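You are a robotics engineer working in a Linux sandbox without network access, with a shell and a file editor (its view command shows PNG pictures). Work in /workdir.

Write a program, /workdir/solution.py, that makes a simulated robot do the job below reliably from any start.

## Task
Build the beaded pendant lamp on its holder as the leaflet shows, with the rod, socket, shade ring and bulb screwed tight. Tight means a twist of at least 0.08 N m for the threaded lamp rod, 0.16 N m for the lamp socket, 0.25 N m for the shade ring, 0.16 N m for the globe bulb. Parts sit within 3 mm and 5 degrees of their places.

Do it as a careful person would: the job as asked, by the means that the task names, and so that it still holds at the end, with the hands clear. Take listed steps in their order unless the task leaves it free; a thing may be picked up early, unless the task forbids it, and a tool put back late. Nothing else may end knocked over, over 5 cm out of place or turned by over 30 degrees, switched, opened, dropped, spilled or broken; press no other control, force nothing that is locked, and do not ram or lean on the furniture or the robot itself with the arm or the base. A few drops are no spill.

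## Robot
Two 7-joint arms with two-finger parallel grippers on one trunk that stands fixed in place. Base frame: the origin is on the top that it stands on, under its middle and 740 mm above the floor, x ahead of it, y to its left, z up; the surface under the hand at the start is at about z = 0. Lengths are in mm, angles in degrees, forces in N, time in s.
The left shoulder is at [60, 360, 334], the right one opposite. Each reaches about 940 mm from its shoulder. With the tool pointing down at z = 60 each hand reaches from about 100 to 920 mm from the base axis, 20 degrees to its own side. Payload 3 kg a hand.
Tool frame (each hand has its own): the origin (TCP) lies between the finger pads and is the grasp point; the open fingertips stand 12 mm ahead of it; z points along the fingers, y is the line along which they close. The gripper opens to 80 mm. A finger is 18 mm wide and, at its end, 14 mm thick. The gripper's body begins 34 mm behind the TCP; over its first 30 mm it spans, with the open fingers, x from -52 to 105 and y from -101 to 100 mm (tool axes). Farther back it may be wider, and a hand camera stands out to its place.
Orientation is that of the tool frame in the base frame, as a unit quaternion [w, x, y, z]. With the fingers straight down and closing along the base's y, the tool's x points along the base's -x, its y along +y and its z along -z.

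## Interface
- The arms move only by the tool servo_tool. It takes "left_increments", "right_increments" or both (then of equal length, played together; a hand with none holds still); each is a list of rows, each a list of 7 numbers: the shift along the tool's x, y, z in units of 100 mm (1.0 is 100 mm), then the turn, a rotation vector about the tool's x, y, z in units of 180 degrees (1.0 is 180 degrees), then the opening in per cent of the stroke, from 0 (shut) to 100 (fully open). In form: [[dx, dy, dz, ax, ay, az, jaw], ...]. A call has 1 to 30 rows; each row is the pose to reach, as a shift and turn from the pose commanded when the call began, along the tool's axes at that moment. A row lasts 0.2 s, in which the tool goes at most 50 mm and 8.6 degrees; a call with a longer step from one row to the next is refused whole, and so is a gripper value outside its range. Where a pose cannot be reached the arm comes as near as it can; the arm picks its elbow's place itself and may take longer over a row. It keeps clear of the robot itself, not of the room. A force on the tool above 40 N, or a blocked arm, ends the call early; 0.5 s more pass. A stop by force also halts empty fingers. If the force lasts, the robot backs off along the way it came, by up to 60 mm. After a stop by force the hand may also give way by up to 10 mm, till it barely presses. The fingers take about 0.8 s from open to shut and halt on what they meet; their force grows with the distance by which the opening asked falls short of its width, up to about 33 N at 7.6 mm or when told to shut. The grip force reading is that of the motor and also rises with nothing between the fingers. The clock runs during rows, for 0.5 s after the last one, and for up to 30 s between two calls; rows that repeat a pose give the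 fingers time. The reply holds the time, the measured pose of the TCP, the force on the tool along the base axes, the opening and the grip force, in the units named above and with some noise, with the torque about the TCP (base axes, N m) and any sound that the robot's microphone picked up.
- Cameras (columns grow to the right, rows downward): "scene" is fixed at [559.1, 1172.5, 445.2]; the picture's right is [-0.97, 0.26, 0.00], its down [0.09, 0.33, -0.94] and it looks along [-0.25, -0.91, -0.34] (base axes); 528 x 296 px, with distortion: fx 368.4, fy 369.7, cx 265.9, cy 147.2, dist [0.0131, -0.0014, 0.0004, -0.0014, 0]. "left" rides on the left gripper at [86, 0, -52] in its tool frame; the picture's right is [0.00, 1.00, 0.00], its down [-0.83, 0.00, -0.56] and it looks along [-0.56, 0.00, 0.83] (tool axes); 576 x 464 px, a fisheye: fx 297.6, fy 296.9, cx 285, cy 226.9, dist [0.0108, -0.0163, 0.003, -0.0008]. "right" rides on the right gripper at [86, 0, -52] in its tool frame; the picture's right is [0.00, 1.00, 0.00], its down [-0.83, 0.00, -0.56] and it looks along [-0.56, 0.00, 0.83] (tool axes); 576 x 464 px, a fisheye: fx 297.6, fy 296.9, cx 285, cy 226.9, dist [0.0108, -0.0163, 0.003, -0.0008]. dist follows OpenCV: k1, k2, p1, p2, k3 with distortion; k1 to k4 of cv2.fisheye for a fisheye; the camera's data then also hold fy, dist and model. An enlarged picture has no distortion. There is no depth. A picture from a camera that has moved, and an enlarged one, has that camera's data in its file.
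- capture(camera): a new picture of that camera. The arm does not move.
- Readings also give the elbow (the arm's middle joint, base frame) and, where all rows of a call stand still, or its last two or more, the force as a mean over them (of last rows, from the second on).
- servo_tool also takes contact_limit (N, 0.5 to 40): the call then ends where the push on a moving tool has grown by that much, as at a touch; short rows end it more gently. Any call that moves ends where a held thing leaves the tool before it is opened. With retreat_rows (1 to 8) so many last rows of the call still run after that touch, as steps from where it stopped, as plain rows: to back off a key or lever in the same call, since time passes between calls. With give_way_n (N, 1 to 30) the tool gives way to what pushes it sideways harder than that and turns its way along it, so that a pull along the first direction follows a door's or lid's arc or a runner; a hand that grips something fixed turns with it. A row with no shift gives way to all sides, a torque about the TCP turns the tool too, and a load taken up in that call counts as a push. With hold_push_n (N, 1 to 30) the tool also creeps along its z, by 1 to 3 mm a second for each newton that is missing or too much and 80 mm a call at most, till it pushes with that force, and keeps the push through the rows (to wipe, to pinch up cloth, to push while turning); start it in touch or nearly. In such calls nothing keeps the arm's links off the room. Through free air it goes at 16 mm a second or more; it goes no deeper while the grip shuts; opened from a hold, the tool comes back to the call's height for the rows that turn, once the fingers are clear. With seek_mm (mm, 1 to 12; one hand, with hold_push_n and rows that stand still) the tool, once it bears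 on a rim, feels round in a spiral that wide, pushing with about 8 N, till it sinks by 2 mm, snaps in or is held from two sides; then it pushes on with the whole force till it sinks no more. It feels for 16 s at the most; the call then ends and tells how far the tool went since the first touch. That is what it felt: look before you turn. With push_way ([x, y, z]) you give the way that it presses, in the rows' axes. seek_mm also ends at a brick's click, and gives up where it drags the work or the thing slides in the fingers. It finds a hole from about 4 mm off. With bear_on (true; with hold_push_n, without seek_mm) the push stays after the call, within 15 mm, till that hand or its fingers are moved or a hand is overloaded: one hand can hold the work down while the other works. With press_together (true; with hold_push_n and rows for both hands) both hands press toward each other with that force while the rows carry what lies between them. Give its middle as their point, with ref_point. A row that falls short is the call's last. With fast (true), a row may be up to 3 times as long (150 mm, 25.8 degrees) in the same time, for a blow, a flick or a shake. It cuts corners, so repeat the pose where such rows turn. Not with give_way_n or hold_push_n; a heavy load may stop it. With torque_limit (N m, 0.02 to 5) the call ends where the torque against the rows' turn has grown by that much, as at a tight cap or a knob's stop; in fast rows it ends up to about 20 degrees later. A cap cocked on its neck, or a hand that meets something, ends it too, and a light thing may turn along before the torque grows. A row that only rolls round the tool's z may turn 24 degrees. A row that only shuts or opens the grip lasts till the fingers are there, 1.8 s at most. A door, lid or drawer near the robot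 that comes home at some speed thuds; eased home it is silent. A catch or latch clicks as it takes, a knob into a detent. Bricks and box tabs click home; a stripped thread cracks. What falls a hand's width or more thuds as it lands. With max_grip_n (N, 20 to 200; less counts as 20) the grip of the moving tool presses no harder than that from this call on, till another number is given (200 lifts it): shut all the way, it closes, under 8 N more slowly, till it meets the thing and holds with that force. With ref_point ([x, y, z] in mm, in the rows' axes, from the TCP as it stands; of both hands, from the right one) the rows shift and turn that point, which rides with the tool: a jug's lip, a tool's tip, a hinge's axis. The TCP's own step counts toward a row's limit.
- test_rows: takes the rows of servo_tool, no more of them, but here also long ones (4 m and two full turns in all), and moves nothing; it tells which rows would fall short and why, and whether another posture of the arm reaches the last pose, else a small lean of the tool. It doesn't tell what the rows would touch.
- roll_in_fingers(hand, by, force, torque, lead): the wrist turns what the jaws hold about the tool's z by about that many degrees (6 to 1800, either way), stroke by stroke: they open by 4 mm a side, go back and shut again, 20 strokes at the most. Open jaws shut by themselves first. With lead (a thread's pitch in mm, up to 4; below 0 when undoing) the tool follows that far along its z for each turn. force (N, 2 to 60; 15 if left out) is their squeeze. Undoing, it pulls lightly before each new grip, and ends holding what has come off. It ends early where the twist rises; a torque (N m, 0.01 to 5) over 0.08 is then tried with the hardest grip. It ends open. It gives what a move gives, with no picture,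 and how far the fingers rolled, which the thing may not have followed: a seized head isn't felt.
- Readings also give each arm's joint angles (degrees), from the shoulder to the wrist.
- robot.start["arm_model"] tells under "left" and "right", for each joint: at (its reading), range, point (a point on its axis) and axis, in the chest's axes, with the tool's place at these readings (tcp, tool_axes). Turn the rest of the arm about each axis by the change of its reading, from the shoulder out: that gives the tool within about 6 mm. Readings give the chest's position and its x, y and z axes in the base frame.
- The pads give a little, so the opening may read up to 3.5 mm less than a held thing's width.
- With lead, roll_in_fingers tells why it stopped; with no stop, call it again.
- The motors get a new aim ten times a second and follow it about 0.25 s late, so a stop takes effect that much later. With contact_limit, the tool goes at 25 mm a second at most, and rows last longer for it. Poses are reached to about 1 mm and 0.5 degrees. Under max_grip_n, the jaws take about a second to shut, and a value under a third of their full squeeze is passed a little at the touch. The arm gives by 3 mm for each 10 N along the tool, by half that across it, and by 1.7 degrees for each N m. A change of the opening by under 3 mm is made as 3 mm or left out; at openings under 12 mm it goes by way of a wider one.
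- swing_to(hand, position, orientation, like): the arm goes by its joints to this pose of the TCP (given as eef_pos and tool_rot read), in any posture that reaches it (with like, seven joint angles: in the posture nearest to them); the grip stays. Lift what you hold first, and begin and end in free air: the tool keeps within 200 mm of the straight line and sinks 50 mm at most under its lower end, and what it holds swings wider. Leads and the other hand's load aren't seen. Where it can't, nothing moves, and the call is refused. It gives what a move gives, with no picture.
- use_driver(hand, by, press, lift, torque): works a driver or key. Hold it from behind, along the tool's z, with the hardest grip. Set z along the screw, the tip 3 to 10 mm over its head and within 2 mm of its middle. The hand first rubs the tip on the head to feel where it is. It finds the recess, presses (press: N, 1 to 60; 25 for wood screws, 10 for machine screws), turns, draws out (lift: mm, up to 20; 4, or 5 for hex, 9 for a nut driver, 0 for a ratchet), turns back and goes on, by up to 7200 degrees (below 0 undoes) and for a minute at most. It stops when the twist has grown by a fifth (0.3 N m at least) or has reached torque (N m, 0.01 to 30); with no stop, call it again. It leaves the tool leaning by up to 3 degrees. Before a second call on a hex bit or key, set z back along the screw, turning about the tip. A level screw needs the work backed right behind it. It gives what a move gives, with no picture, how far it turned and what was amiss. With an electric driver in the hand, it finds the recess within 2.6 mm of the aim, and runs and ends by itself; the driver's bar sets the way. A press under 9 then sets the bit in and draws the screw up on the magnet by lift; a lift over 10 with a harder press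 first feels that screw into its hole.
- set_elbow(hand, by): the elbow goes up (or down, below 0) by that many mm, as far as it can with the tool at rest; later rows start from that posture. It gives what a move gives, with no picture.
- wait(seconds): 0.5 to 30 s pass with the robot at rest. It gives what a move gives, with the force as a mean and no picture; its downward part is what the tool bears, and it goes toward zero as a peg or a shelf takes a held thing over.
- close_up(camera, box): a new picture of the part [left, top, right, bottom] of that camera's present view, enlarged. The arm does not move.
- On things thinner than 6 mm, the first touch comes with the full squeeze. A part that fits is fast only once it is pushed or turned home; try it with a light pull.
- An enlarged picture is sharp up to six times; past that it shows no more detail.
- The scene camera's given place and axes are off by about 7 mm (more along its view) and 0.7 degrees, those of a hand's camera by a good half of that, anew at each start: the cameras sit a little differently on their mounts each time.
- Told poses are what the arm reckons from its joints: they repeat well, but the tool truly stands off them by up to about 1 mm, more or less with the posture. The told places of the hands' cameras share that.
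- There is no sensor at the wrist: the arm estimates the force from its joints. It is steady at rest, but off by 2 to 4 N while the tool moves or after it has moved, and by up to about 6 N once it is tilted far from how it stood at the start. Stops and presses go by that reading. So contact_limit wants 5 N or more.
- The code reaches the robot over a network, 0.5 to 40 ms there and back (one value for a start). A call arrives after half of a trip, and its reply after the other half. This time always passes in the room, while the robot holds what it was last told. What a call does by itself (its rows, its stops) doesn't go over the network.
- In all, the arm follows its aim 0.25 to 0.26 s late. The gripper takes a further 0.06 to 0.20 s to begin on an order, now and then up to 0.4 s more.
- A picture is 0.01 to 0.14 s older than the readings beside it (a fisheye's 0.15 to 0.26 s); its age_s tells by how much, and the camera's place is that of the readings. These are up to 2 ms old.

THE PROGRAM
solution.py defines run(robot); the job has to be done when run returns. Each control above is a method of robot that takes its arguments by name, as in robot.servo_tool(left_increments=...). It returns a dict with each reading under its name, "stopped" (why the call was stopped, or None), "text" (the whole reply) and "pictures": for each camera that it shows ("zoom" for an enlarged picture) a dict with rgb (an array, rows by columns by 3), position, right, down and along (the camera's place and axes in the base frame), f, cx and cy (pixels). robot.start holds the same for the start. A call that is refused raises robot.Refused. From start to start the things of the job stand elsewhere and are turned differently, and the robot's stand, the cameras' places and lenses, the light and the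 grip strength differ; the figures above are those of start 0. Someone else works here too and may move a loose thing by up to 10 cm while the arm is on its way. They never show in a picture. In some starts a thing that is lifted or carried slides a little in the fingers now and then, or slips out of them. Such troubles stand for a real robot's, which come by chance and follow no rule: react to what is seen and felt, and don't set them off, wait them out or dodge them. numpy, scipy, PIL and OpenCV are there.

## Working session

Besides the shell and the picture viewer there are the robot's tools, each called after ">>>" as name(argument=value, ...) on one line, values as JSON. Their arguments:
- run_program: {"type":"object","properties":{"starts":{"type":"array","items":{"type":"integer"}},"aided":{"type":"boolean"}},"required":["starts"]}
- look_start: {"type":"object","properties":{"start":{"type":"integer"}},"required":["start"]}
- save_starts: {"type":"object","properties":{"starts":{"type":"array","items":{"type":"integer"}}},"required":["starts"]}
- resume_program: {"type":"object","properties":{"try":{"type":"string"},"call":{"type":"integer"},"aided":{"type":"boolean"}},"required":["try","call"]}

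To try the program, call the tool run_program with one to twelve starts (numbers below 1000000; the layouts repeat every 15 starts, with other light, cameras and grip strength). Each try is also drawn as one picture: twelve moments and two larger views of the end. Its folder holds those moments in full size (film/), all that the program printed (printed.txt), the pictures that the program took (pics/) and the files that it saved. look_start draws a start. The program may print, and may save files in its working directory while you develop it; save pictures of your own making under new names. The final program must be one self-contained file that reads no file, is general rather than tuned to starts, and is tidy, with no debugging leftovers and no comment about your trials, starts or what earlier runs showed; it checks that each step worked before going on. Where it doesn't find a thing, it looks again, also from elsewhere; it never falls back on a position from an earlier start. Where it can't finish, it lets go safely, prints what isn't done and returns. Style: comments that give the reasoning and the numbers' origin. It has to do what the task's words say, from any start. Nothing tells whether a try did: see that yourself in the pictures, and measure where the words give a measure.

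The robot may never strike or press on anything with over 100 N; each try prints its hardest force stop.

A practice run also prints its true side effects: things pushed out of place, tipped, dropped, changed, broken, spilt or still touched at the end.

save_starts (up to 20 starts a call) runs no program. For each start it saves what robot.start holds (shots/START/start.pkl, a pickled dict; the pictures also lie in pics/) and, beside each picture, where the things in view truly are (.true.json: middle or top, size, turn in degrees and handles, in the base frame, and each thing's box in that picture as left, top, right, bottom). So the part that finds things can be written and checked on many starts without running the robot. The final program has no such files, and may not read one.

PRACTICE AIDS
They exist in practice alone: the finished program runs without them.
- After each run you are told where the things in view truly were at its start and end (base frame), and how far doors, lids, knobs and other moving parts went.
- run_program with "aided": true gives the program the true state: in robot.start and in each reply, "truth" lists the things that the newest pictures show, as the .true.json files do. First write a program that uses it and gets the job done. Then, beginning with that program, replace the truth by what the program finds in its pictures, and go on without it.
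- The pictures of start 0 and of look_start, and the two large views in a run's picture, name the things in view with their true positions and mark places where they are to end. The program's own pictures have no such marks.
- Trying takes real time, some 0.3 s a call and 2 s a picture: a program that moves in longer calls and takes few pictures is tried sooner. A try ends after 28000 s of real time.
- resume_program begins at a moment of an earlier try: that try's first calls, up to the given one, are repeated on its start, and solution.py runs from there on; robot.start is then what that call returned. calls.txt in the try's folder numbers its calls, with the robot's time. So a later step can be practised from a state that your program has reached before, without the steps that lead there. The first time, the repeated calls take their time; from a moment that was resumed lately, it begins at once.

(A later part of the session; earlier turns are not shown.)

```bash
cd /workdir && cat src/46_fixtures.py src/50_scene.py
```

```text
# ---------------------------------------------------------------- the table seen from above

CELL = 5.0
PLAN = np.stack(np.meshgrid(np.arange(-400, 1000, CELL), np.arange(-900, 900, CELL), 0.0, indexing="ij"), -1)[:, :, 0]


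def ramp(values, low, high):
    return np.clip((values - low) / (high - low), 0, 1)


def top_colour(views):
    """The colour of the bare top: the commonest one between the robot's feet."""
    near = PLAN[(np.abs(PLAN[..., 0] - 90) < 140) & (np.abs(PLAN[..., 1]) < 300)][::5]
    colours = np.concatenate([sample(view.colours(), view.project(near))[view.unhidden(near)] for view in views])
    alike = np.linalg.norm(colours[::10, None, :2] - colours[:, :2], axis=2) < 0.04
    return np.median(colours[alike[alike.sum(1).argmax()]], 0)


def materials(view, top):
    """For each pixel, how much it looks like the bare top, like wood and like paper.
    Shadows shift the top's colour by up to 0.08 and darken it by 0.5; things differ by more."""
    change = view.colours() - top
    bare = 1 - ramp(np.linalg.norm(change / [0.09, 0.09, 0.7], axis=2), 0.8, 1.2)
    wood = ramp(change[..., 0] - change[..., 1], 0.28, 0.42)
    paper = (1 - bare) * (1 - wood) * ramp(change[..., 2], 0.1, 0.45)
    return np.float32(np.dstack([bare, wood, paper]))


def mean_materials(looks, points):
    """The materials at points, as a mean over the views that show them (0 where none does).
    looks holds views with their materials."""
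    seen = [view.unhidden(points)[..., None] for view, _ in looks]
    total = sum(sample(image, view.project(points)) * ok for (view, image), ok in zip(looks, seen))
    return np.float32(total / np.maximum(sum(seen), 1))


def patch(xs, ys, z, weights):
    """Marks on a level grid: x, y, z and shares of the weights for (bare, wood, paper)."""
    return [(x, y, z, *np.array(weights) / (len(xs) * len(ys))) for x in xs for y in ys]


def frame(half, z, weights):
    """Marks along the sides of a square."""
    side = np.linspace(-half, half, 7)
    return patch(side, [-half, half], z, weights) + patch([-half, half], side, z, weights)


# The holder is a board 160 mm square, with a steel strap along its x.
HOLDER_MARKS = (frame(73, 18, (0, 0.25, 0)) + frame(94, 18, (0.25, -0.5, 0))
                + patch([-40, -25, 25, 40], [0], 18, (0, -0.1, 0)) + patch([0], [-40, -25, 25, 40], 18, (0, 0.1, 0)))
# The leaflet is a sheet of 420 x 297 mm that leans back on a prop; its origin is its foot edge.
LEAN = 27.0
LEAFLET_MARKS = (patch([8], np.linspace(-195, 195, 11), 15, (0, 0, 0.25))
                 + patch([-8], np.linspace(-195, 195, 11), 0, (0.25, 0, 0))
                 + [mark for z in (40, 120, 200, 250) for x in [z * np.tan(np.radians(LEAN))]
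                    for mark in patch([x], [-200, -100, 0, 100, 200], z, (0, 0, 0.125))
                    + patch([x], [-222, 222], z, (0, 0, -0.1))])


def best_place(looks, marks, yaws):
    """Where on the top, and how turned, a thing's marks fit best: (score, place, yaw)."""
    marks = np.array(marks)
    levels = {z: np.pad(mean_materials(looks, PLAN + z * UP), ((60, 60), (60, 60), (0, 0))) for z in set(marks[:, 2])}
    layers = [levels[mark[2]] @ np.float32(mark[3:]) for mark in marks]
    best = (-np.inf, None, None)
    for yaw in yaws:
        cells = np.round(marks[:, :3] @ turn(UP, yaw).T / CELL).astype(int) + 60
        score = sum(layer[x:x + PLAN.shape[0], y:y + PLAN.shape[1]] for layer, (x, y, _) in zip(layers, cells))
        if score.max() > best[0]:
            best = (score.max(), PLAN.reshape(-1, 3)[score.argmax()], yaw)
    return best


def table_top(looks):
    """Which cells lie on the table: those within the hull of its larger bare stretches."""
    bare = ndimage.binary_opening(mean_materials(looks, PLAN)[..., 0] > 0.4, iterations=3)
    labels = ndimage.label(bare)[0]
    sizes = np.bincount(labels[bare])
    hull = cv2.convexHull(cv2.findNonZero(np.uint8(bare & (sizes[labels] > sizes.max() / 20))))
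    return cv2.fillConvexPoly(np.zeros(bare.shape, np.uint8), hull, 1) > 0


# ---------------------------------------------------------------- what stands where

LENS, GAZE = np.array([86.0, 0, -52]), unit(np.array([-0.56, 0, 0.83]))     # a hand's camera in its tool axes
YAWS = np.arange(0, 360, 10.0)
SURE = 0.48     # agreement from which a part counts as seen: true ones get 0.55 to 0.9, others up to 0.45


class Thing:
    """A part at its place."""

    def __init__(self, part, pose):
        self.part, self.pose = part, pose
        self.middle = part.middle(pose)

    def distance(self, points):
        return self.part.distance(self.pose, points)


def resting_spread(pose):
    """How far a resting part may be from a guess: the support fixes its height, and its tilt if it stands."""
    return (8, 0.5, 0.1) if abs(pose.axis[2]) > 0.9999 else (8, 1, 5)


def in_the_way(solids, points, eye):
    """Whether the solids hide each of the points from an eye (or from its own eye)."""
    way = points[..., None, :] + unit(eye - points)[..., None, :] * np.arange(-8, 320, 8.0)[:, None]
    return np.min([solid.distance(way).min(-1) for solid in solids], 0) < 3


class Scene:
    """What the cameras have found: the fixed things, the loose parts and the lamp so far."""

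    def __init__(self, hands, rng):
        self.hands, self.rng = hands, rng
        self.fixed, self.loose, self.built = [], [], []
        self.holes = {}         # the block's places for the rod and the bulb
        self.holder = self.board = self.top = None
        self.robot = [Ball(ball) for ball in np.concatenate([TRUNK] + [hand.stem() for hand in hands]) if ball[2] < 500]

    def lamp(self):
        return [self.board, Thing(BUSH, Pose(self.holder, UP))] + self.built

    def round_about(self, but=None):
        return self.fixed + [thing for thing in self.loose if thing is not but]

    def solids(self):
        return self.lamp() + self.round_about()

    def missing(self):
        return Counter(step.part for step in STEPS[len(self.built):]) - Counter(thing.part for thing in self.loose)

    def forget(self, thing, reach):
        """Count a thing as missing, and the loose ones within reach mm of it."""
        self.built = [other for other in self.built if other is not thing]
        self.loose = [other for other in self.loose if apart(other.middle, thing.middle) > reach]

    def room(self, places):
        """How far places on the table are from the nearest thing."""
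        return np.min([solid.distance(places + 8 * UP) for solid in self.solids() + self.robot], 0)

    def free_spots(self, part):
        """Places where a part may be set down, those first that lie well for both arms."""
        inside = ndimage.distance_transform_edt(np.pad(self.top, 1))[1:-1, 1:-1] * CELL
        spots = PLAN[::6, ::6][(np.minimum(inside - 50, self.room(PLAN)) > part.radius + 25)[::6, ::6]]
        awkward = sum((np.linalg.norm(spots - hand.base, axis=1) - 500) ** 2 for hand in self.hands)
        chosen = []
        for spot in spots[np.argsort(awkward + 0.3 * ((spots - self.holder) ** 2).sum(1))]:
            if all(apart(spot, other) > 70 for other in chosen):
                chosen.append(spot)
        return chosen[:10]

    def look_from(self, eyes, target, rolls, solids, hands=None):
        """Bring the handier camera to one of the eyes, facing the target; gives its hand, or None."""
        axes = np.concatenate([turn(way, rolls) @ turn_onto(DOWN @ GAZE, way) @ DOWN for way in unit(target - eyes)])
        places = np.repeat(eyes, len(rolls), 0) - axes @ LENS
        choice = [(hand, hand.approaches(places, axes, 0, solids)) for hand in hands or self.hands]
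        for hand, ways in sorted((pair for pair in choice if pair[1]), key=lambda pair: pair[1][0].cost):
            if hand.come_to(ways, solids):
                return hand
        return None

    def survey(self):
        """Find table, holder and leaflet from high above, and calibrate the cameras on the holder."""
        high = [Slab(280)]      # the leaflet, 265 mm, is the tallest thing
        for hand in self.hands:
            hand.move(at_height(hand.place, max(390, hand.place[2])), contact_limit=15)
        views = {hand: [] for hand in self.hands}
        # The first four stations cover what both arms reach; the others are looked from only if need be.
        for count, (x, y) in enumerate([(330, 280), (330, -280), (150, -110), (150, 130),
                                        (450, 0), (520, 450), (520, -450), (100, 600), (100, -600)], 1):
            hand = self.look_from(np.array([[x, y, 500.0]]), np.array([x + 125.0, y, 0]), np.arange(-20, 21, 10.0),
                                  high, [self.hands[y < 0]])
            if hand:
                views[hand].append(hand.look())
                hand.top_colour = top_colour(views[hand])
            if count >= 4 and all(views.values()):
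                looks = [(view, materials(view, hand.top_colour)) for hand in self.hands for view in views[hand]]
                score, place, yaw = best_place(looks, HOLDER_MARKS, np.arange(0, 180, 2))
                if score > 0.7 and self.find_leaflet(looks):
                    break
        else:
            raise Trouble("the holder or the leaflet is not to be seen")
        places = [self.gauge(hand, views[hand], place, yaw) for hand in self.hands]
        self.holder = np.mean(places, 0)
        self.board = Box(self.holder, turn(UP, yaw), [162, 162, 37])
        self.top = table_top(looks)
        self.find_leaflet(looks)

    def find_leaflet(self, looks):
        score, place, yaw = best_place(looks, LEAFLET_MARKS, np.arange(0, 360, 2))
        axes = turn(UP, yaw) @ turn([0, 1, 0], LEAN)
        # The box holds the sheet and its prop, with 10 mm to spare for what the fit may be off.
        self.fixed = [Box(place + axes @ [80, 0, 148], axes, [180, 440, 317])]
        return score > 0.55

    def gauge(self, hand, far_views, place, yaw):
        """Calibrate a hand's camera, and give the holder's place. Rolling the wrist takes the camera
        round the holder, which tells its shift from the holder's; the far views tell its turn."""
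        solids = self.fixed + [Slab(215)]       # the rod stands 208 mm tall
        views = [view for view in far_views if view.unhidden(place + 30 * UP)]
        for off, height in ((0, 250), (60, 250), (110, 260), (160, 280)):
            places = place + height * UP + off * turn(UP, self.rng.uniform(0, 360, len(YAWS)))[..., 0]
            way = hand.come_to(hand.approaches(places, pointing_down(YAWS), 0, solids, sweep=80), solids)
            for roll in (0, -80, 80) if way else ():
                if hand.travel(way.there + roll * ROLL, solids):
                    views.append(hand.enlarge(hand.look(), place + 18 * UP, 125))
            if way:
                score, found, _, mount = calibrate(views, place, yaw)
                if score > SURE:
                    hand.mount = mount
                    for view in far_views:
                        view.remount(mount)
                    return found
        raise Trouble(f"the {hand.side} camera gets no clear view of the holder")

    def search(self, wanted, near, spread, fallen):
        """Look over the table for the wanted part and whatever else is missing, first within about
        spread mm of near. Places that were hidden or looked odd get another look from elsewhere."""
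        doubt = self.top * (np.exp(-0.5 * ((PLAN - near) ** 2).sum(2) / spread ** 2) + 0.01)
        for count in range(24):
            if not self.missing() or count >= 10 and wanted not in self.missing():
                return
            doubt *= self.room(PLAN) > 10
            target = PLAN.reshape(-1, 3)[(ndimage.gaussian_filter(doubt, 60 / CELL) * (doubt > 0)).argmax()]
            doubt *= 1 - 0.7 * np.exp(-0.5 * ((PLAN - target) ** 2).sum(2) / 120 ** 2)
            unknown = Slab(max(part.stands + part.height for part in self.missing()) + 10)
            for slant in (10, 25, 40) if count < 8 else self.rng.permutation([10, 25, 40]):
                eyes = target + 420 * turn(UP, YAWS[::3]) @ turn([0, 1, 0], slant) @ UP
                eyes = eyes[~in_the_way(self.solids() + self.robot, target + 20 * UP, eyes)]
                hand = len(eyes) and self.look_from(eyes, target, YAWS[::3], self.solids() + [unknown])
                if hand:
                    doubt *= self.scan(hand, fallen)
                    break

    def scan(self, hand, fallen):
        """Name what stands out from the bare top in this view. Gives for each cell how much of
        the doubt about it is left."""
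        view, cells = hand.look(), PLAN + 8 * UP
        shown = self.top & view.unhidden(cells) & (unit(view.place - cells)[..., 2] > 0.72)
        odd = shown & (sample(materials(view, hand.top_colour), view.project(cells))[..., 0] < 0.5)
        blobs = odd.copy()
        blobs[odd] = ~in_the_way(self.solids(), cells[odd], view.place)
        sizes = ndimage.distance_transform_edt(ndimage.binary_fill_holes(blobs)) * CELL
        while self.missing() and sizes.max() > 8:
            point, size = cells.reshape(-1, 3)[sizes.argmax()], sizes.max()
            thing = self.recognise(hand.enlarge(view, point, 1.3 * size + 35), point, size, fallen)
            sizes[np.linalg.norm(cells - point, axis=2) < 1.4 * size + 4] = 0
            if thing:
                self.note(thing)
                sizes[sizes > 0] *= ~in_the_way([thing], cells[sizes > 0], view.place)
        for part in (BULB, ROD):
            if part in self.missing():
                self.look_in_block(hand, view, part)
        return np.where(odd, 0.6, ~shown)

    def recognise(self, view, point, size, fallen):
        """The part that explains most of the edges round a blob of that radius, or None."""
        pixel, guesses = view.project(point), []
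        for part in {step.part for step in STEPS[len(self.built):]} - {ROD}:
            if not 0.45 * size < part.radius < 1.3 * size + 25:
                continue
            poses = [Pose(part.stands * UP, UP)]
            if fallen and part in self.missing():
                poses += [part.resting(0 * UP, turn(UP, yaw) @ turn([0, 1, 0], tilt) @ UP, 0)
                          for tilt in [0, *part.lies] for yaw in (range(0, 360, 20) if tilt % 180 else [0])]
            poses = [Pose(pose.foot + at_height(view.on_level(pixel, part.middle(pose)[2]), 0), pose.axis)
                     for pose in poses]
            slid = [shifted(view, part, pose, 22, resting_spread(pose)) for pose in poses]
            for _, pose in sorted(slid, key=lambda pair: -pair[0])[:4]:
                score, pose = sight(view, part, pose, 2, resting_spread(pose))
                edges = len(view.trace(*part.outline(pose, view.place))[0])
                guesses.append(((score - 0.35) * edges, score, Thing(part, pose)))
        _, score, thing = max(guesses, key=lambda guess: guess[0], default=(0, 0, None))
        return thing if score > SURE else None

    def note(self, thing):
        """Add a part that was seen. If none of its kind is missing, the nearest one has moved."""
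        alike = [other for other in self.loose if other.part is thing.part]
        nearest = min(alike, key=lambda other: apart(other.middle, thing.middle), default=None)
        if nearest and (thing.part not in self.missing() or apart(nearest.middle, thing.middle) < 15):
            self.loose.remove(nearest)
        self.loose.append(thing)

    def look_in_block(self, hand, view, part):
        """Bulb and rod stand 58 mm apart in a block. The rod is too thin to make a blob, and
        either may lean once it has dropped back into its wide hole."""
        bulb = self.holes.get(BULB, next((thing.pose for thing in self.loose if thing.part is BULB), None))
        if bulb is None or apart(bulb.foot, view.place) > 260:
            return
        if part in self.holes:
            poses = [Pose(self.holes[part].foot, turn(way, lean) @ UP)
                     for way in turn(UP, YAWS[::3])[..., 0] for lean in (1, 3, 5.5, 8)]
        else:
            poses = [Pose(at_height(bulb.foot, ROD.stands) + 58 * way, UP) for way in turn(UP, YAWS)[..., 0]]
        view, spread = hand.enlarge(view, bulb.foot + part.height / 2 * UP, part.height / 2 + 35), (4, 0.5, 1)
        _, pose = max((shifted(view, part, pose, 6, spread) for pose in poses), key=lambda pair: pair[0])
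        score, pose = sight(view, part, pose, 2, spread)
        if score > SURE:
            self.note(Thing(part, pose))
            if not self.holes:
                self.holes = {BULB: bulb, ROD: Pose(pose.foot, UP)}
                x, y, _ = way = unit(at_height(pose.foot - bulb.foot, 0))
                self.fixed.append(Box(at_height(bulb.foot, 0) + 24 * way, turn(UP, np.degrees(np.arctan2(y, x))),
                                      [134, 56, 52]))
```

```bash
cd /workdir && cat src/60_job.py
```

```text
# ---------------------------------------------------------------- the job

# How the tool may lean against a part's axis, about its closing line. Small leans help near an
# arm's foot; large ones take a part that lies on its side, and stand it up over the lamp.
LEANS = (0, -15, 20, 40, 47, -8, -30, -45, 65, -65, 90)


def in_tool(pose, place, axes):
    return Pose((pose.foot - place) @ axes, pose.axis @ axes)


def in_base(hold, place, axes):
    return Pose(place + axes @ hold.foot, axes @ hold.axis)


class Builder:
    """Puts the lamp together, part by part."""

    def __init__(self, robot):
        self.rng, readings = np.random.default_rng(0), dict(robot.start)
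        self.hands = left, right = [Hand(robot, readings, side, self.rng) for side in ("left", "right")]
        left.other, right.other = right, left
        self.scene = Scene(self.hands, self.rng)
        self.hand = left                # the hand at work
        self.part = self.hold = None    # what it holds, and that part's pose in tool axes
        self.axis = {}                  # for each hand, where it has last seen the lamp's axis
        self.done = 0                   # steps finished
        # Of the step at issue: where its part was last, the ways of taking it so far, and its troubles.
        self.last_seen, self.tried, self.troubles = None, Counter(), Counter()

    def build(self):
        """Work through the steps. One is given up when the same trouble comes a fifth time."""
        for step in STEPS:
            self.last_seen, self.tried, self.troubles = None, Counter(), Counter()
            for hand in self.hands:
                hand.leeway = 0.0
            while True:
                try:
                    self.advance(step)
                    break
                except Trouble as trouble:
                    print(f"{step.part.name}: {trouble}")
                    self.troubles[str(trouble)] += 1
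                    self.back_off()
                    if max(self.troubles.values()) == 5 or self.troubles.total() == 20:
                        return
            self.done += 1

    def advance(self, step):
        """Carry a step on to its end, from wherever a trouble has left it."""
        scene = self.scene
        if scene.holder is None:
            scene.survey()
        if self.part and self.troubles.total() % 3 == 0:        # this hold keeps failing
            self.set_down(self.hand)
        if not self.part and len(scene.built) == self.done and not self.has_landed(step):
            self.fetch(step)
        if self.part:
            self.put_on(step)
        if step.lead:
            self.tighten(step)

    def has_landed(self, step):
        """Whether a part that was lost at the lamp has come down on its seat."""
        scene, last = self.scene, self.last_seen
        return (last is not None and apart(last, scene.holder) < 100 and last[2] > 100
                and step.part in scene.missing() and self.check_seat(step, step.thread) is not None)

    def fetch(self, step):
        """Get the step's part into a hand that can put it on. On the way it may have to be drawn
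        out from under something, stood up or set down for the other hand."""
        for _ in range(4):
            thing = self.find(step.part)
            self.last_seen = thing.middle
            hand, lean, direct = self.plan(thing, step)
            if not hand:
                self.draw_out(thing)
                continue
            self.tried[hand, lean] += 1
            self.pick(hand, thing, lean)
            if direct:
                return
            self.set_down(hand.other)
        raise Trouble("neither hand gets it to the lamp")

    def find(self, part):
        scene = self.scene
        if part in scene.missing():     # moved or dropped parts come to rest within about 120 mm
            near, spread = (scene.holder, 400) if self.last_seen is None else (at_height(self.last_seen, 0), 120)
            scene.search(part, near, spread, fallen=self.last_seen is not None or bool(self.troubles))
        things = [thing for thing in scene.loose if thing.part is part]
        if not things:
            raise Trouble("it is nowhere to be seen")
        return max(things, key=lambda thing: (round(abs(thing.pose.axis[2]), 1), -apart(thing.middle, scene.holder)))

    # ---- planning

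    def grips(self, thing, lean):
        """The tool's places and axes for taking a thing with level jaws, from above."""
        part, (foot, axis) = thing.part, thing.pose
        # Round a standing part, the grips include those along the board's edges.
        x, y, _ = axis if abs(axis[2]) < 0.999 else self.scene.board.axes[:, 0]
        axes = turn_onto(UP, axis) @ pointing_down(YAWS + np.degrees(np.arctan2(y, x)), lean)
        axes = axes[(np.abs(axes[:, 2, 1]) < 0.16) & (axes[:, 2, 2] < -0.4)]
        places = foot + axis * part.grip - axes[:, :, 1] * part.wall
        # The fingertips (12 mm ahead, 18 mm wide) and the body's corner stay clear of what it rests on.
        tips, body = np.abs(axes[:, 2]) @ [9, 0, 12], axes[:, 2] @ [54, 0, 35]
        lowest = foot[2] - part.resting(foot, axis, 0).foot[2] + np.maximum(tips + 1.5, body + 3.5)
        raised = places + np.maximum(lowest - places[:, 2], 0)[:, None] * UP
        holds = raised[:, 2] - tips < places[:, 2] - 1
        return raised[holds], axes[holds]

    def ways_to_take(self, hand, thing, lean, sweep=0.0):
        """Ways down to a grip. Where room is short, the way is too, and the pads go 4 mm off centre."""
        scene, (places, axes) = self.scene, self.grips(thing, lean)
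        solids, work = scene.round_about(but=thing), scene.lamp() if thing in scene.built else [thing]
        solids += [] if thing in scene.built else scene.lamp()
        opening = thing.part.width + 16
        ways = hand.approaches(places, axes, 60, solids, work, opening, sweep=sweep)
        if not ways or ways[0].cost > 60:
            aside = 4 * np.cross(axes[:, :, 1], UP) * (not sweep and thing.part is not ROD)
            ways += hand.approaches(np.r_[places, places + aside, places - aside], np.tile(axes, (3, 1, 1)), 35,
                                    solids, work, opening, sweep=sweep)
        return sorted(ways, key=lambda way: way.cost)

    def ways_to_put(self, hand, part, hold, foot, rise, solids, work):
        """Ways to lower a held part upright till its foot is at that place."""
        axes = turn(UP, YAWS) @ turn_onto(DOWN @ hold.axis, UP) @ DOWN
        return hand.approaches(foot - axes @ hold.foot, axes, rise, solids, work, part.width + 10, part.balls(hold))

    def heights(self, step, hold):
        """The lamp's top, and how low the held part's foot is taken: to just over its seat or the
        start of its thread, or till the rod, passing between the fingers, is 8 mm short of the palm."""
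        top = max([thing.pose.foot[2] + thing.part.height for thing in self.scene.built], default=BUSH.height)
        return top, max(step.seat + step.thread + 1.5, top - 26 + hold.foot @ hold.axis)

    def ways_to_lamp(self, hand, step, hold):
        top, low = self.heights(step, hold)
        return self.ways_to_put(hand, step.part, hold, self.scene.holder + low * UP, top + 25 - low,
                                self.scene.round_about(), self.scene.lamp())

    def plan(self, thing, step):
        """Which hand, if any, takes the thing, with what lean, and whether it gets it to the lamp.
        A way that has been tried for this step counts as worse, so that another gets its turn."""
        options = []
        for lean in LEANS:
            for hand in self.hands:
                for take in self.ways_to_take(hand, thing, lean)[:1]:
                    put = self.ways_to_lamp(hand, step, in_tool(thing.pose, take.place, take.axes))
                    cost = take.cost + abs(lean) / 3 + apart(take.place, hand.base) / 60 + 12 * self.tried[hand, lean]
                    options += [(cost + put[0].cost, hand, lean, True)] if put else []
                    options.append((cost + 90, hand, lean, False))
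            if options and min(option[0] for option in options) < 75:
                break
        return min(options, key=lambda option: option[0], default=(0, None, 0, False))[1:]

    # ---- taking and setting down

    def close_in(self, hand, thing, ways, opening):
        """Go over a thing, look at it again and bring the open fingers down by it. Gives its pose."""
        self.hand, part, scene = hand, thing.part, self.scene
        hand.move(opening=opening)
        way = hand.come_to(ways, scene.solids())
        if not way:
            raise Trouble(f"the {hand.side} arm finds no way to it")
        shape = Among(part, scene.built[:self.done] if thing in scene.built else [])
        spread = (8, 0.5, 1.5) if part is ROD else resting_spread(thing.pose)
        score, pose = sight(hand.look_at(part, thing.pose, 12), shape, thing.pose, 12, spread)
        if score < SURE - 0.1:
            scene.forget(thing, 0)
            raise Trouble("it is no longer where it was")
        turned = turn_onto(thing.pose.axis, pose.axis) if angle_between(thing.pose.axis, pose.axis) > 1.5 else np.eye(3)
        was, now = (p.foot + p.axis * part.grip for p in (thing.pose, pose))
        place, axes = at_height(now + turned @ (way.place - was), way.place[2]), turned @ way.axes
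        hand.settle(place + way.start - way.place, axes)
        if hand.move(place, step=5, contact_limit=10) and hand.place[2] > place[2] + 2.5:
            hand.move(place + way.start - way.place, step=10)
            scene.forget(thing, 170)        # a neighbour may have been moved here
            raise Trouble("the fingers met something on their way down")
        return pose

    def pick(self, hand, thing, lean):
        part = thing.part
        pose = self.close_in(hand, thing, self.ways_to_take(hand, thing, lean), part.width + 16)
        self.scene.forget(thing, 0)
        hand.move(opening=0, dwell=2)
        if abs(hand.width - part.width) > min(4, 0.7 * part.width):
            raise Trouble(f"the jaws shut to {hand.width} mm, which is not its width")
        hold = in_tool(pose, hand.place, hand.axes)
        hold.foot[1] += part.wall - (hold.foot + hold.axis * part.grip)[1]      # the jaws have centred it
        self.part, self.hold, hand.load = part, hold, part.balls(hold)
        self.lift(60)

    def draw_out(self, thing):
        """Hook one fingertip into a wide opening, the hand leaning away as far as its camera clears
        the table, and draw the thing 90 mm that way. The open fingers' middles are 47 mm out."""
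        scene, axes = self.scene, np.tile(pointing_down(YAWS, -26), (2, 1, 1))
        out = -unit(axes[:, :, 2] * [1, 1, 0])
        places = (thing.pose.foot + 3 * out + 10 * UP - 12 * axes[:, :, 2]
                  + np.repeat([49, -49], len(YAWS))[:, None] * axes[:, :, 1])
        others = scene.lamp() + scene.round_about(but=thing)
        ends = thing.middle + np.multiply.outer([45, 90], out)
        free = np.min([solid.distance(ends) for solid in others], (0, 1)) > thing.part.radius + 5
        for hand in self.hands if thing.part in (RING, CUP) else ():
            ways = hand.approaches(places[free], axes[free], -50 * axes[free, :, 2], others, [thing], 80)
            if ways:
                self.close_in(hand, thing, ways, 80)
                hand.move(hand.aim - 90 * unit(hand.aim_axes[:, 2] * [1, 1, 0]), step=5, contact_limit=10)
                scene.forget(thing, 0)
                self.last_seen = hand.place
                self.lift(60)
                return
        for hand in self.hands:     # the next try goes closer by things, where the fingers feel their way
            hand.leeway += 2.5
        raise Trouble("neither hand reaches it")

    def lift(self, by):
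        """Straight up by that much, or as far as the arm gets."""
        hand = self.hand
        for rise in (by, by * 0.6, by * 0.3):
            if hand.reaches(hand.aim + rise * UP):
                hand.move(hand.aim + rise * UP, step=15)
                return

    def holds(self):
        return self.part is not None and self.hand.width > self.part.width - min(5, 0.7 * self.part.width)

    def let_go(self):
        self.hand.move(opening=self.part.width + 10, dwell=3)
        self.part, self.hand.load = None, NO_BALLS

    def back_off(self):
        """After trouble: note a part as lost if it is, and get the hand out of the way."""
        hand = self.hand
        if not self.holds():
            if self.part:
                self.last_seen = hand.place
            self.part, hand.load = None, NO_BALLS
            hand.move(opening=max(hand.width + 10, hand.opening), dwell=3)
        try:
            self.lift(60)
        except Trouble:
            self.back_off()

    def set_down(self, taker):
        """Stand the held part on a free spot where the taker gets at it, or in its hole."""
        hand, part, scene, options = self.hand, self.part, self.scene, []
        for spot in [scene.holes[part].foot] if part in scene.holes else scene.free_spots(part):
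            thing = Thing(part, Pose(spot, UP))
            put = self.ways_to_put(hand, part, self.hold, spot + 0.5 * UP, 50, scene.lamp() + scene.round_about(), [])
            take = put and self.ways_to_take(taker, thing, 0)
            if put:
                options.append((put[0].cost + (take[0].cost if take else 200), put, thing))
                if options[-1][0] < 50:
                    break
        _, put, thing = min(options, key=lambda option: option[0], default=(0, [], None))
        way = hand.come_to(put, scene.solids())
        if not way:
            raise Trouble("there is no place to set it down")
        self.see_hold()
        hand.move(*self.tool_for(thing.pose.foot + 12 * UP, way.axes))
        hand.move(hand.aim - 12 * UP, step=3, contact_limit=6)
        self.let_go()
        scene.loose.append(thing)
        self.lift(60)

    def see_hold(self):
        """Measure how the part lies in the fingers, where it may have slid or swung."""
        hand, part = self.hand, self.part
        pose = in_base(self.hold, hand.place, hand.axes)
        view = hand.look_at(part, pose, 8)
        if not self.holds():
            raise Trouble("it has left the fingers")
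        spread = (3, 3, 2)
        score, found = sight(view, part, pose, 6, spread)
        if score < 0.55:
            for swing in turn(hand.axes[:, 1], np.array([-24, -16, -10, -6, -3, 3, 6, 10, 16, 24])):
                swung = Pose(hand.place + swing @ (pose.foot - hand.place), swing @ pose.axis)
                other = sight(view, part, swung, 8, spread)
                if other[0] > score + 0.06:
                    score, found = other
        if score < 0.35:
            raise Trouble("it isn't clear how it lies in the fingers")
        if part is ROD:     # its far end needs a close-up of its own
            top, spread = found.foot + found.axis * part.grip, (3, 1, 0.3)
            found = Pose(found.foot + found.axis * (part.grip - (hand.place - found.foot) @ found.axis) * 0.5, found.axis)
            view = hand.look_at(Nut.SHAFT, found, 5)
            nut = max((Nut(yaw) for yaw in range(0, 60, 4)), key=lambda nut: shifted(view, nut, found, 5, spread)[0])
            score, end = sight(view, nut, found, 5, spread)
            if score > SURE:
                found = Pose(end.foot, unit(top - end.foot))
        self.hold = in_tool(found, hand.place, hand.axes)
        hand.load = part.balls(self.hold)

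    def tool_for(self, foot, axes):
        """The tool's pose, near those axes, that has the held part upright with its foot there.
        A tilt under 1.5 degrees of a short part is within what the camera can tell."""
        axis = axes @ self.hold.axis
        if self.part is ROD or angle_between(axis, UP) > 1.5:
            axes = turn_onto(axis, UP) @ axes
        return foot - axes @ self.hold.foot, axes

    # ---- on the lamp

    def see_lamp(self):
        """Where the lamp's axis is by this arm's reckoning. The hand steps aside till its camera is
        right over the lamp, so that an error in height does not count."""
        hand, built = self.hand, self.scene.built
        seats = {thing.part: thing.pose.foot[2] for thing in built}
        shape, seat = (SOCKET, seats[SOCKET]) if SOCKET in seats else (TIP, seats[ROD]) if built else (BUSH, 0)
        pose = Pose(self.axis.get(hand, self.scene.holder) + seat * UP, UP)
        aside = at_height(pose.foot - hand.aim - hand.aim_axes @ LENS, 0)
        aside *= max(1, (self.part.radius + 25) / np.linalg.norm(aside))
        space = hand.space(self.scene.solids())
        for share in (1, 0.7, 0.4):
            place = hand.aim + share * aside
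            posture, ok = hand.linkage.solve(hand.joints, place, hand.aim_axes)
            if ok[0] and space.gap(posture)[0] > 3 and hand.reaches(place):
                hand.move(place)
                break
        score, found = sight(hand.look_at(shape, pose, 6) if shape is not TIP else
                             hand.enlarge(hand.look(), pose.foot + ROD.height * UP, 20), shape, pose, 4, (3, 0.5, 0.1))
        self.axis[hand] = at_height(found.foot if score > SURE else pose.foot, 0)
        return self.axis[hand]

    def put_on(self, step):
        """Bring the held part over the lamp, lower it on and let it go."""
        hand, part, scene = self.hand, step.part, self.scene
        way = hand.come_to(self.ways_to_lamp(hand, step, self.hold), scene.solids())
        if not way:
            raise Trouble(f"the {hand.side} arm finds no way to the lamp")
        axis = self.see_lamp()
        hand.settle(way.start, way.axes)
        self.see_hold()
        top, low = self.heights(step, self.hold)
        hand.settle(*self.tool_for(axis + (top + 8) * UP, way.axes))
        hand.move(hand.aim - (top + 8 - low) * UP, step=2.5, contact_limit=7)

        def short():
            return in_base(self.hold, hand.place, hand.axes).foot[2] > low + 2.5

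        if short() and part is not ROD:     # the rod would only swing in the fingers
            hand.move(hold_push_n=8, seek_mm=5, push_way=(-UP @ hand.axes).tolist())
        if short() or not self.holds():
            raise Trouble("it does not go on")
        self.let_go()
        self.last_seen = hand.place
        hand.move(at_height(hand.aim, max(top, hand.aim[2] + 15) + 45), step=15)
        if self.check_seat(step, step.thread) is None:
            raise Trouble("it is not on its seat")

    def check_seat(self, step, above):
        """Look for the step's part about so many mm above its seat, and note it as built or not.
        Gives how far above it is, or None. If the view from here leaves doubt, a camera goes round."""
        scene, part = self.scene, step.part
        del scene.built[self.done:]
        pose = Pose(self.axis.get(self.hand, scene.holder) + (step.seat + above) * UP, UP)
        thing, hand = Thing(part, pose), self.hand
        for yaws in (None, YAWS[:18], YAWS[18:]):
            if yaws is not None:        # from 50 degrees up, a camera still sees the shade's floor
                eyes = thing.middle + 230 * turn(UP, yaws) @ turn([0, 1, 0], 40) @ UP
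                hand = scene.look_from(eyes, thing.middle, YAWS[::3], scene.solids() + [thing])
            if hand:
                score, found = sight(hand.look_at(part, pose, 8), Among(part, scene.built), pose, 5, (1, 3, 0.5))
                if score > SURE and found.foot[2] < step.seat + step.thread + 4:
                    scene.built.append(thing)
                    return found.foot[2] - step.seat
        return None

    def tighten(self, step):
        """Take the newest part along its axis and screw it down till the twist has risen."""
        thing = self.scene.built[-1]
        for sweep in (85, 50, 30):
            choice = [(hand, self.ways_to_take(hand, thing, 0, sweep)) for hand in self.hands]
            choice = [(hand, ways) for hand, ways in choice if ways]
            if choice:
                break
        else:
            raise Trouble("neither hand has room to turn it")
        hand, ways = min(choice, key=lambda pair: pair[1][0].cost - 10 * (pair[0] is self.hand) + 12 * self.tried[pair[0]])
        self.tried[hand] += 1
        self.close_in(hand, thing, ways, step.part.width + 16)
        expected, rolled = 360 * step.thread / step.lead, 0
        for _ in range(30):
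            # Past the thread's end the pads are slipping, so the twist asked for comes down.
            torque = step.torque * (1 if rolled < 1.2 * expected else 0.75)
            stopped = hand.order("roll_in_fingers", hand=hand.side, by=1800, force=20, torque=torque, lead=step.lead)
            more = abs(hand.readings["fingers rolled"])
            rolled += more
            if stopped and (more < 30 or rolled > 0.85 * expected) or rolled > 1.5 * expected + 1000:
                break
        hand.take_stock()
        hand.opening = hand.width
        self.lift(60)
        above = self.check_seat(step, 0)
        if above is None or above > 0.6 * step.thread or "twist" not in stopped:
            self.check_seat(step, step.thread if above is None else above)
            raise Trouble(f"it is not screwed tight ({stopped or 'the twist has not risen'})")

    def finish(self):
        """Let go of what is still held, and take the hands clear."""
        try:
            if self.holds():
                self.set_down(self.hand)
            self.lift(80)
        except Trouble as trouble:
            print(trouble)


def run(robot):
    builder = Builder(robot)
    builder.build()
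    builder.finish()
    left = [step.part.name for step in STEPS[builder.done:]]
    print("Not done: " + ", ".join(left) if left else "The lamp is built.")
```

```bash
cd /workdir && cat dev/t27.py dev/t26.py dev/e35.py dev/dbg.py
```

```text
exec(open('dev/t26.py').read().split("if __name__")[0])
print({n:len(p.fallen) for n,p in NAMES.items() if hasattr(p,'fallen')})
if 'norim' in sys.argv:
    for p in (LARGE,MEDIUM,SMALL): p.rims=p.rims[p.rims[:,0]<8]
def merit(views,shape,pose,blur):
    outlines=[shape.outline(pose,v.place) for v in views]
    sc=[agreement(v,o,blur) for v,o in zip(views,outlines)]
    return sum((s-0.35)*len(v.trace(*o)[0]) for s,v,o in zip(sc,views,outlines)),min(sc)
def one(view,part,point,keep=5):
    px=view.project(point); G=[]
    for a in part.fallen:
        pose=part.resting(0*UP,a,10); pose=Pose(pose.foot+at_height(view.on_level(px,part.middle(pose)[2]),0),a)
        s,p=shifted(view,part,pose,35+(40 if part is ROD else 0),(8,1,5)); G.append(((s-0.3)*len(view.trace(*part.outline(p,view.place))[0]),p))
    out=[]
    for _,p in sorted(G,key=lambda g:-g[0])[:keep]:
        p=fit([view],part,p,(8,10,8)); out.append((*merit([view],part,p,0.35),p))
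    return sorted(out,key=lambda g:-g[0])
def two(v1,v2,part,guesses):
    out=[]
    for _,_,pose in guesses:
        ray=unit(v1.place-part.middle(pose)); pts,al=part.outline(pose,v2.place)
        t=max(np.arange(-30,50,2.),key=lambda t:agreement(v2,(pts+t*ray,al),1.3))
        p=fit([v1,v2],part,Pose(pose.foot+t*ray,pose.axis),(8,8,8)); out.append((*merit([v1,v2],part,p,0.35),p))
    return sorted(out,key=lambda g:-g[0])
rng=np.random.default_rng(0); ims=[]
for i,d in enumerate(D):
    if i%2!=int(sys.argv[1]): continue
    part=NAMES[d['name']]; c=np.array(d['truth']['centre']); tilt=d['truth']['tilt']
    if part is ROD and tilt<3: continue
    v=View(d['zoom'],d['mount']); t0=time.time(); G=one(v,part,c+at_height(rng.uniform(-15,15,3),0)); m,s,p=G[0]
    def rep(m,s,p):
        a=angle_between(p.axis,UP); e=min(abs(a-tilt),abs(180-a-tilt)) if part.even else abs(a-tilt)
        return f"m{m:4.0f} s{s:.2f} dt{e:4.0f} d{np.round(part.middle(p)-c).astype(int)}"
    line=f"{i} {part.name} {tilt} | {rep(m,s,p)} 2nd {G[1][0]:.0f}"
    o=[e for e in D if e is not d and e['truth'] is d['truth']]
    if o:
        v2=View(o[0]['zoom'],o[0]['mount']); line+=f" | ang {angle_between(v.place-c,v2.place-c):.0f} "+rep(*two(v,v2,part,G)[0])
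    print(line,f'{time.time()-t0:.1f}s',flush=True)
exec(open('dev/v.py').read())
D=[]
for k in (1,10,12,14):
    P=pickle.load(open(f'runs/040_start{k}/drops.pkl','rb'))
    for d in P['data']: d['k']=k; d['P']=P; D.append(d)
if __name__=='__main__' and 'show' in sys.argv:
  ims=[]
  for i,d in enumerate(D):
    if 3<d['truth']['tilt']<177:
        im=bright(View(d['zoom'],d['mount'])); cv2.putText(im,f"{i} {d['name']} {d['truth']['tilt']}",(10,50),0,1.5,(0,0,255),3); ims.append(im)
  print(len(D),len(ims)); mosaic(ims,8,220)

NAME={ROD:'threaded lamp rod',CANOPY:'pendant canopy',COLLAR:'brass collar',LARGE:'large ribbed bead',MEDIUM:'medium ribbed bead',SMALL:'small ribbed bead',CUP:'socket cup',SOCKET:'lamp socket',SHADE:'drum shade',RING:'shade ring',BULB:'globe bulb'}
_V2=View.__init__
def _vi2(s,p,*a): _V2(s,p,*a); s.raw=p
View.__init__=_vi2
def drop(b,mode,rng):
    h=b.hand; R=h.aim_axes; wide=min(100,(h.width+7)/.8); rows=[]
    if mode=='A':
        k=rng.integers(1,4)
        rows=[[*(R.T@(15*i*UP)/100).tolist(),0,0,0,0 if i<k else wide] for i in range(1,6)]
    else:
        h.move(h.aim+(60 if mode=='B' else 45)*UP,step=15)
        if mode=='C':
            for a in (45,-30,30):
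                ax=h.aim_axes@turn([0,1,0],a)
                if h.reaches(h.aim,ax) and h.space(b.scene.solids()).gap(h.linkage.solve(h.joints,h.aim,ax)[0])[0]>0: h.move(axes=ax); break
            rows=[[0,0,0,0,0,0,wide]]*3
        else:
            way=unit(at_height(b.scene.holder-h.aim,0))*.8+UP; k=rng.integers(1,3); tw=rng.normal(0,2,3)
            n=3 if apart(b.scene.holder,h.aim)>200 else 1
            rows=[[*(h.aim_axes.T@(30*(min(i,n)*way+max(i-n,0)*UP))/100).tolist(),*(tw*i/180).tolist(),0 if i<k else wide] for i in range(1,4)]
    try: h.order('servo_tool',**{h.side+'_increments':rows})
    except Trouble: pass
    h.take_stock(); h.opening=wide*.8; b.part=None; h.load=NO_BALLS
def run(robot):
    robot=_Robot(robot); b=Builder(robot); sc=b.scene; data=[]; rng=np.random.default_rng(int(abs(b.hand.place[0]*10)))
    sc.survey(); b.find(ROD); lift=b.lift
    things=sorted(sc.loose,key=lambda t:[ROD,BULB,SOCKET,CUP,LARGE,MEDIUM,SMALL,COLLAR,RING,SHADE,CANOPY].index(t.part))
    try:
      for thing in things:
        part=thing.part
        for mode in {CANOPY:'',SHADE:'B',RING:'B',COLLAR:'BC',ROD:'AAB',BULB:'AAB'}.get(part,'BBC'):
            try:
                opts=[(w[0].cost+abs(l)/3,h,l) for l in (0,-15,40) for h in b.hands for w in [b.ways_to_take(h,thing,l)] if w]
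                if not opts: break
                _,h,l=min(opts,key=lambda o:o[0]); b.lift=lambda by:None
                b.pick(h,thing,l); was=h.place; drop(b,mode,rng); b.lift=lift; b.lift(80)
            except Trouble as t:
                LOG('trouble',t); b.lift=lift; b.back_off(); break
            robot.wait(seconds=3); T=robot.capture(camera='scene')['truth']+robot.capture(camera=h.side)['truth']
            known=[t for t in sc.loose if t.part is part]
            T=[t for t in T if t['name']==NAME[part] and all(apart(t['centre'],k.middle)>8 for k in known)]
            if not T: print(part.name,mode,'not seen'); break
            t=min(T,key=lambda t:apart(t['centre'],was)); c=np.array(t['centre']); print(part.name,mode,'moved',round(apart(c,was)),c,'tilt',t['tilt'])
            upright=t['tilt']<3 or part.even and t['tilt']>177
            if not upright or c[2]>part.stands+part.height/2+2 or rng.random()<.25 or part in (ROD,BULB):
              for slant in (10,30):
                target=at_height(c+rng.normal(0,35,3),0); eyes=target+420*turn(UP,YAWS[::3])@turn([0,1,0],slant)@UP
                eyes=eyes[~in_the_way(sc.solids()+sc.robot,target+20*UP,eyes)]
                g=len(eyes) and sc.look_from(eyes,target,YAWS[::3],sc.solids()+[Slab(220)])
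                if g:
                    v=g.look(); tr=_S['truth']; z=g.enlarge(v,c+at_height(rng.normal(0,5,3),0),110 if part is ROD else 1.3*part.radius+35)
                    data.append(dict(name=part.name,mode=mode,truth=t,all=tr,full=v.raw,zoom=z.raw,mount=g.mount,top=g.top_colour,balls=v.robot_balls,was=was))
            thing=Thing(part,Pose(c-part.height/2*UP,UP)); sc.loose.append(thing)
            if not upright: break
    finally:
        pickle.dump(dict(data=data,holder=sc.holder,board=sc.board.axes,fixed=[(f.middle,f.axes,f.half) for f in sc.fixed],top=sc.top),open('drops.pkl','wb'))


# ---- development log (not part of the final program)
import time, pickle
np.set_printoptions(precision=1, suppress=True, linewidth=220)
_log=open('log.txt','w'); _S={'calls':0,'clock':0,'truth':[]}
def LOG(*a): print(f"[{_S['calls']} {_S['clock']:.0f}s]",*a,file=_log,flush=True)
def _gaps(side,q):
    h=_S.get(side)
    return h and (h.space([]).clearances(np.array([h.joints if q is None else q]))[0].round(),h.joints.round(),h.other.joints.round())
_HI=Hand.__init__
def _hi(s,*a): _HI(s,*a); _S[s.side]=s
Hand.__init__=_hi
class _Robot:
    def __init__(s,r): s._r=r; s.start=r.start; s.Refused=r.Refused
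    def __getattr__(s,n):
        def call(**k):
            try: r=getattr(s._r,n)(**k)
            except s._r.Refused as e:
                LOG('refused',n,str(e)[:30],k.get('hand'),np.round(k.get('like',0)),_gaps(k.get('hand'),k.get('like'))); raise
            _S['calls']+=1; _S['clock']=r.get('clock',_S['clock'])
            for p in (r.get('pictures') or {}).values(): p['call']=_S['calls']
            if r.get('truth') and n=='capture': _S['truth']=r['truth']
            heard=[l for l in r['text'].split('\n') if 'heard' in l]
            if n=='test_rows' and 'every row is in reach' not in r['text']: LOG('test_rows',r['text'][r['text'].find('('):][:70].replace('\n',' '),_gaps(r['text'].split()[0],None))
            if r.get('stopped') or heard or n=='roll_in_fingers' or 'seek_mm' in k:
                side=k.get('hand') or ('left' if 'left_increments' in k else 'right')
                LOG('  ',n,side,r.get(side+'_eef_pos'),'w',r.get(side+'_gripper_width'),'F',r.get(side+'_wrist_force'),(r.get('stopped') or '')[:110],heard or '',r.get('fingers rolled',''),r.get('strokes',''))
            return r
        return call
_V=View.__init__
def _vi(s,p,*a): _V(s,p,*a); s.call=p.get('call'); s.mount=a[0]
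View.__init__=_vi
_sights=[]; _sight=sight
def sight(view,shape,pose,reach,spread):
    s,p=_sight(view,shape,pose,reach,spread); n=getattr(getattr(shape,'shape',shape),'name',None) or {id(BUSH):'bush',id(TIP):'tip'}.get(id(shape),'nut')
    import sys; who=sys._getframe(1).f_code.co_name
    _sights.append(dict(call=view.call,who=who,name=n,guess=tuple(pose),pose=tuple(p),score=s,reach=reach,spread=spread,mount=view.mount))
    if who!='recognise':
        t=min(_S['truth'],key=lambda t:np.linalg.norm(t['centre']-(p.foot+p.axis*shape.height/2)),default=None)
        LOG('   sight',who,n,f'pic {view.call} {s:.2f}',p.foot,'d',p.foot-pose.foot,f'tilt {angle_between(p.axis,UP):.1f}',(t['name'],t['centre'],t.get('tilt')) if t else '')
    return s,p
_cal=calibrate
def calibrate(*a):
    r=_cal(*a); LOG('calibrate',len(a[0]),f'{r[0]:.2f}',r[1],f'{r[2]:.1f}',r[3][:3],np.round(r[3][3:],2).tolist()); return r
_bp=best_place
def best_place(*a):
    r=_bp(*a); LOG('best_place',f'{r[0]:.2f}',r[1:]); return r
def _wrap(c,n,f):
    o=getattr(c,n)
    def w(s,*a,**k):
        r=o(s,*a,**k); f(s,r,*a,**k); return r
    setattr(c,n,w)
_wrap(Scene,'recognise',lambda s,r,v,p,size,*a,**k: LOG('  blob',p[:2],round(size),'pic',v.call,(r.part.name,r.pose.foot,round(angle_between(r.pose.axis,UP))) if r else None, round(max([x['score'] for x in _sights if x['call']==v.call],default=0),2)))
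_wrap(Scene,'look_from',lambda s,r,e,t,*a: LOG('look_from',t,r and (r.side,r.place)))
_wrap(Hand,'come_to',lambda s,r,ways,*a: LOG(' come_to',s.side,r and (round(r.cost),r.place,r.there.round(),'off',round(np.abs(s.joints-r.above).max())),'' if not ways or r is ways[0] else 'NOT FIRST'))
_wrap(Hand,'travel',lambda s,r,*a: r or LOG('  travel failed',s.side,s.joints,a[0]))
_print=print
def print(*a,**k):
    _print(*a,**k)
    if 'file' not in k: LOG('PRINT',*a)
_run=run
def run(robot):
    t0=time.time(); c0=time.process_time()
    try: _run(_Robot(robot))
    finally:
        pickle.dump(_sights,open('sights.pkl','wb')); _print(f"clock {_S['clock']:.0f} calls {_S['calls']} real {time.time()-t0:.0f} cpu {time.process_time()-c0:.0f}")
if 'Builder' in globals():
    _wrap(Builder,'plan',lambda s,r,t,*a: LOG('PLAN',t.part.name,t.pose.foot,r[0] and r[0].side,r[1:]))
    _wrap(Builder,'see_hold',lambda s,r: LOG('  hold',s.hold.foot,np.round(s.hold.axis,3).tolist(),'w',s.hand.width))
    _lg=Builder.let_go
    def _lg2(s): LOG('  let go at',in_base(s.hold,s.hand.place,s.hand.axes).foot); _lg(s)
    Builder.let_go=_lg2
```

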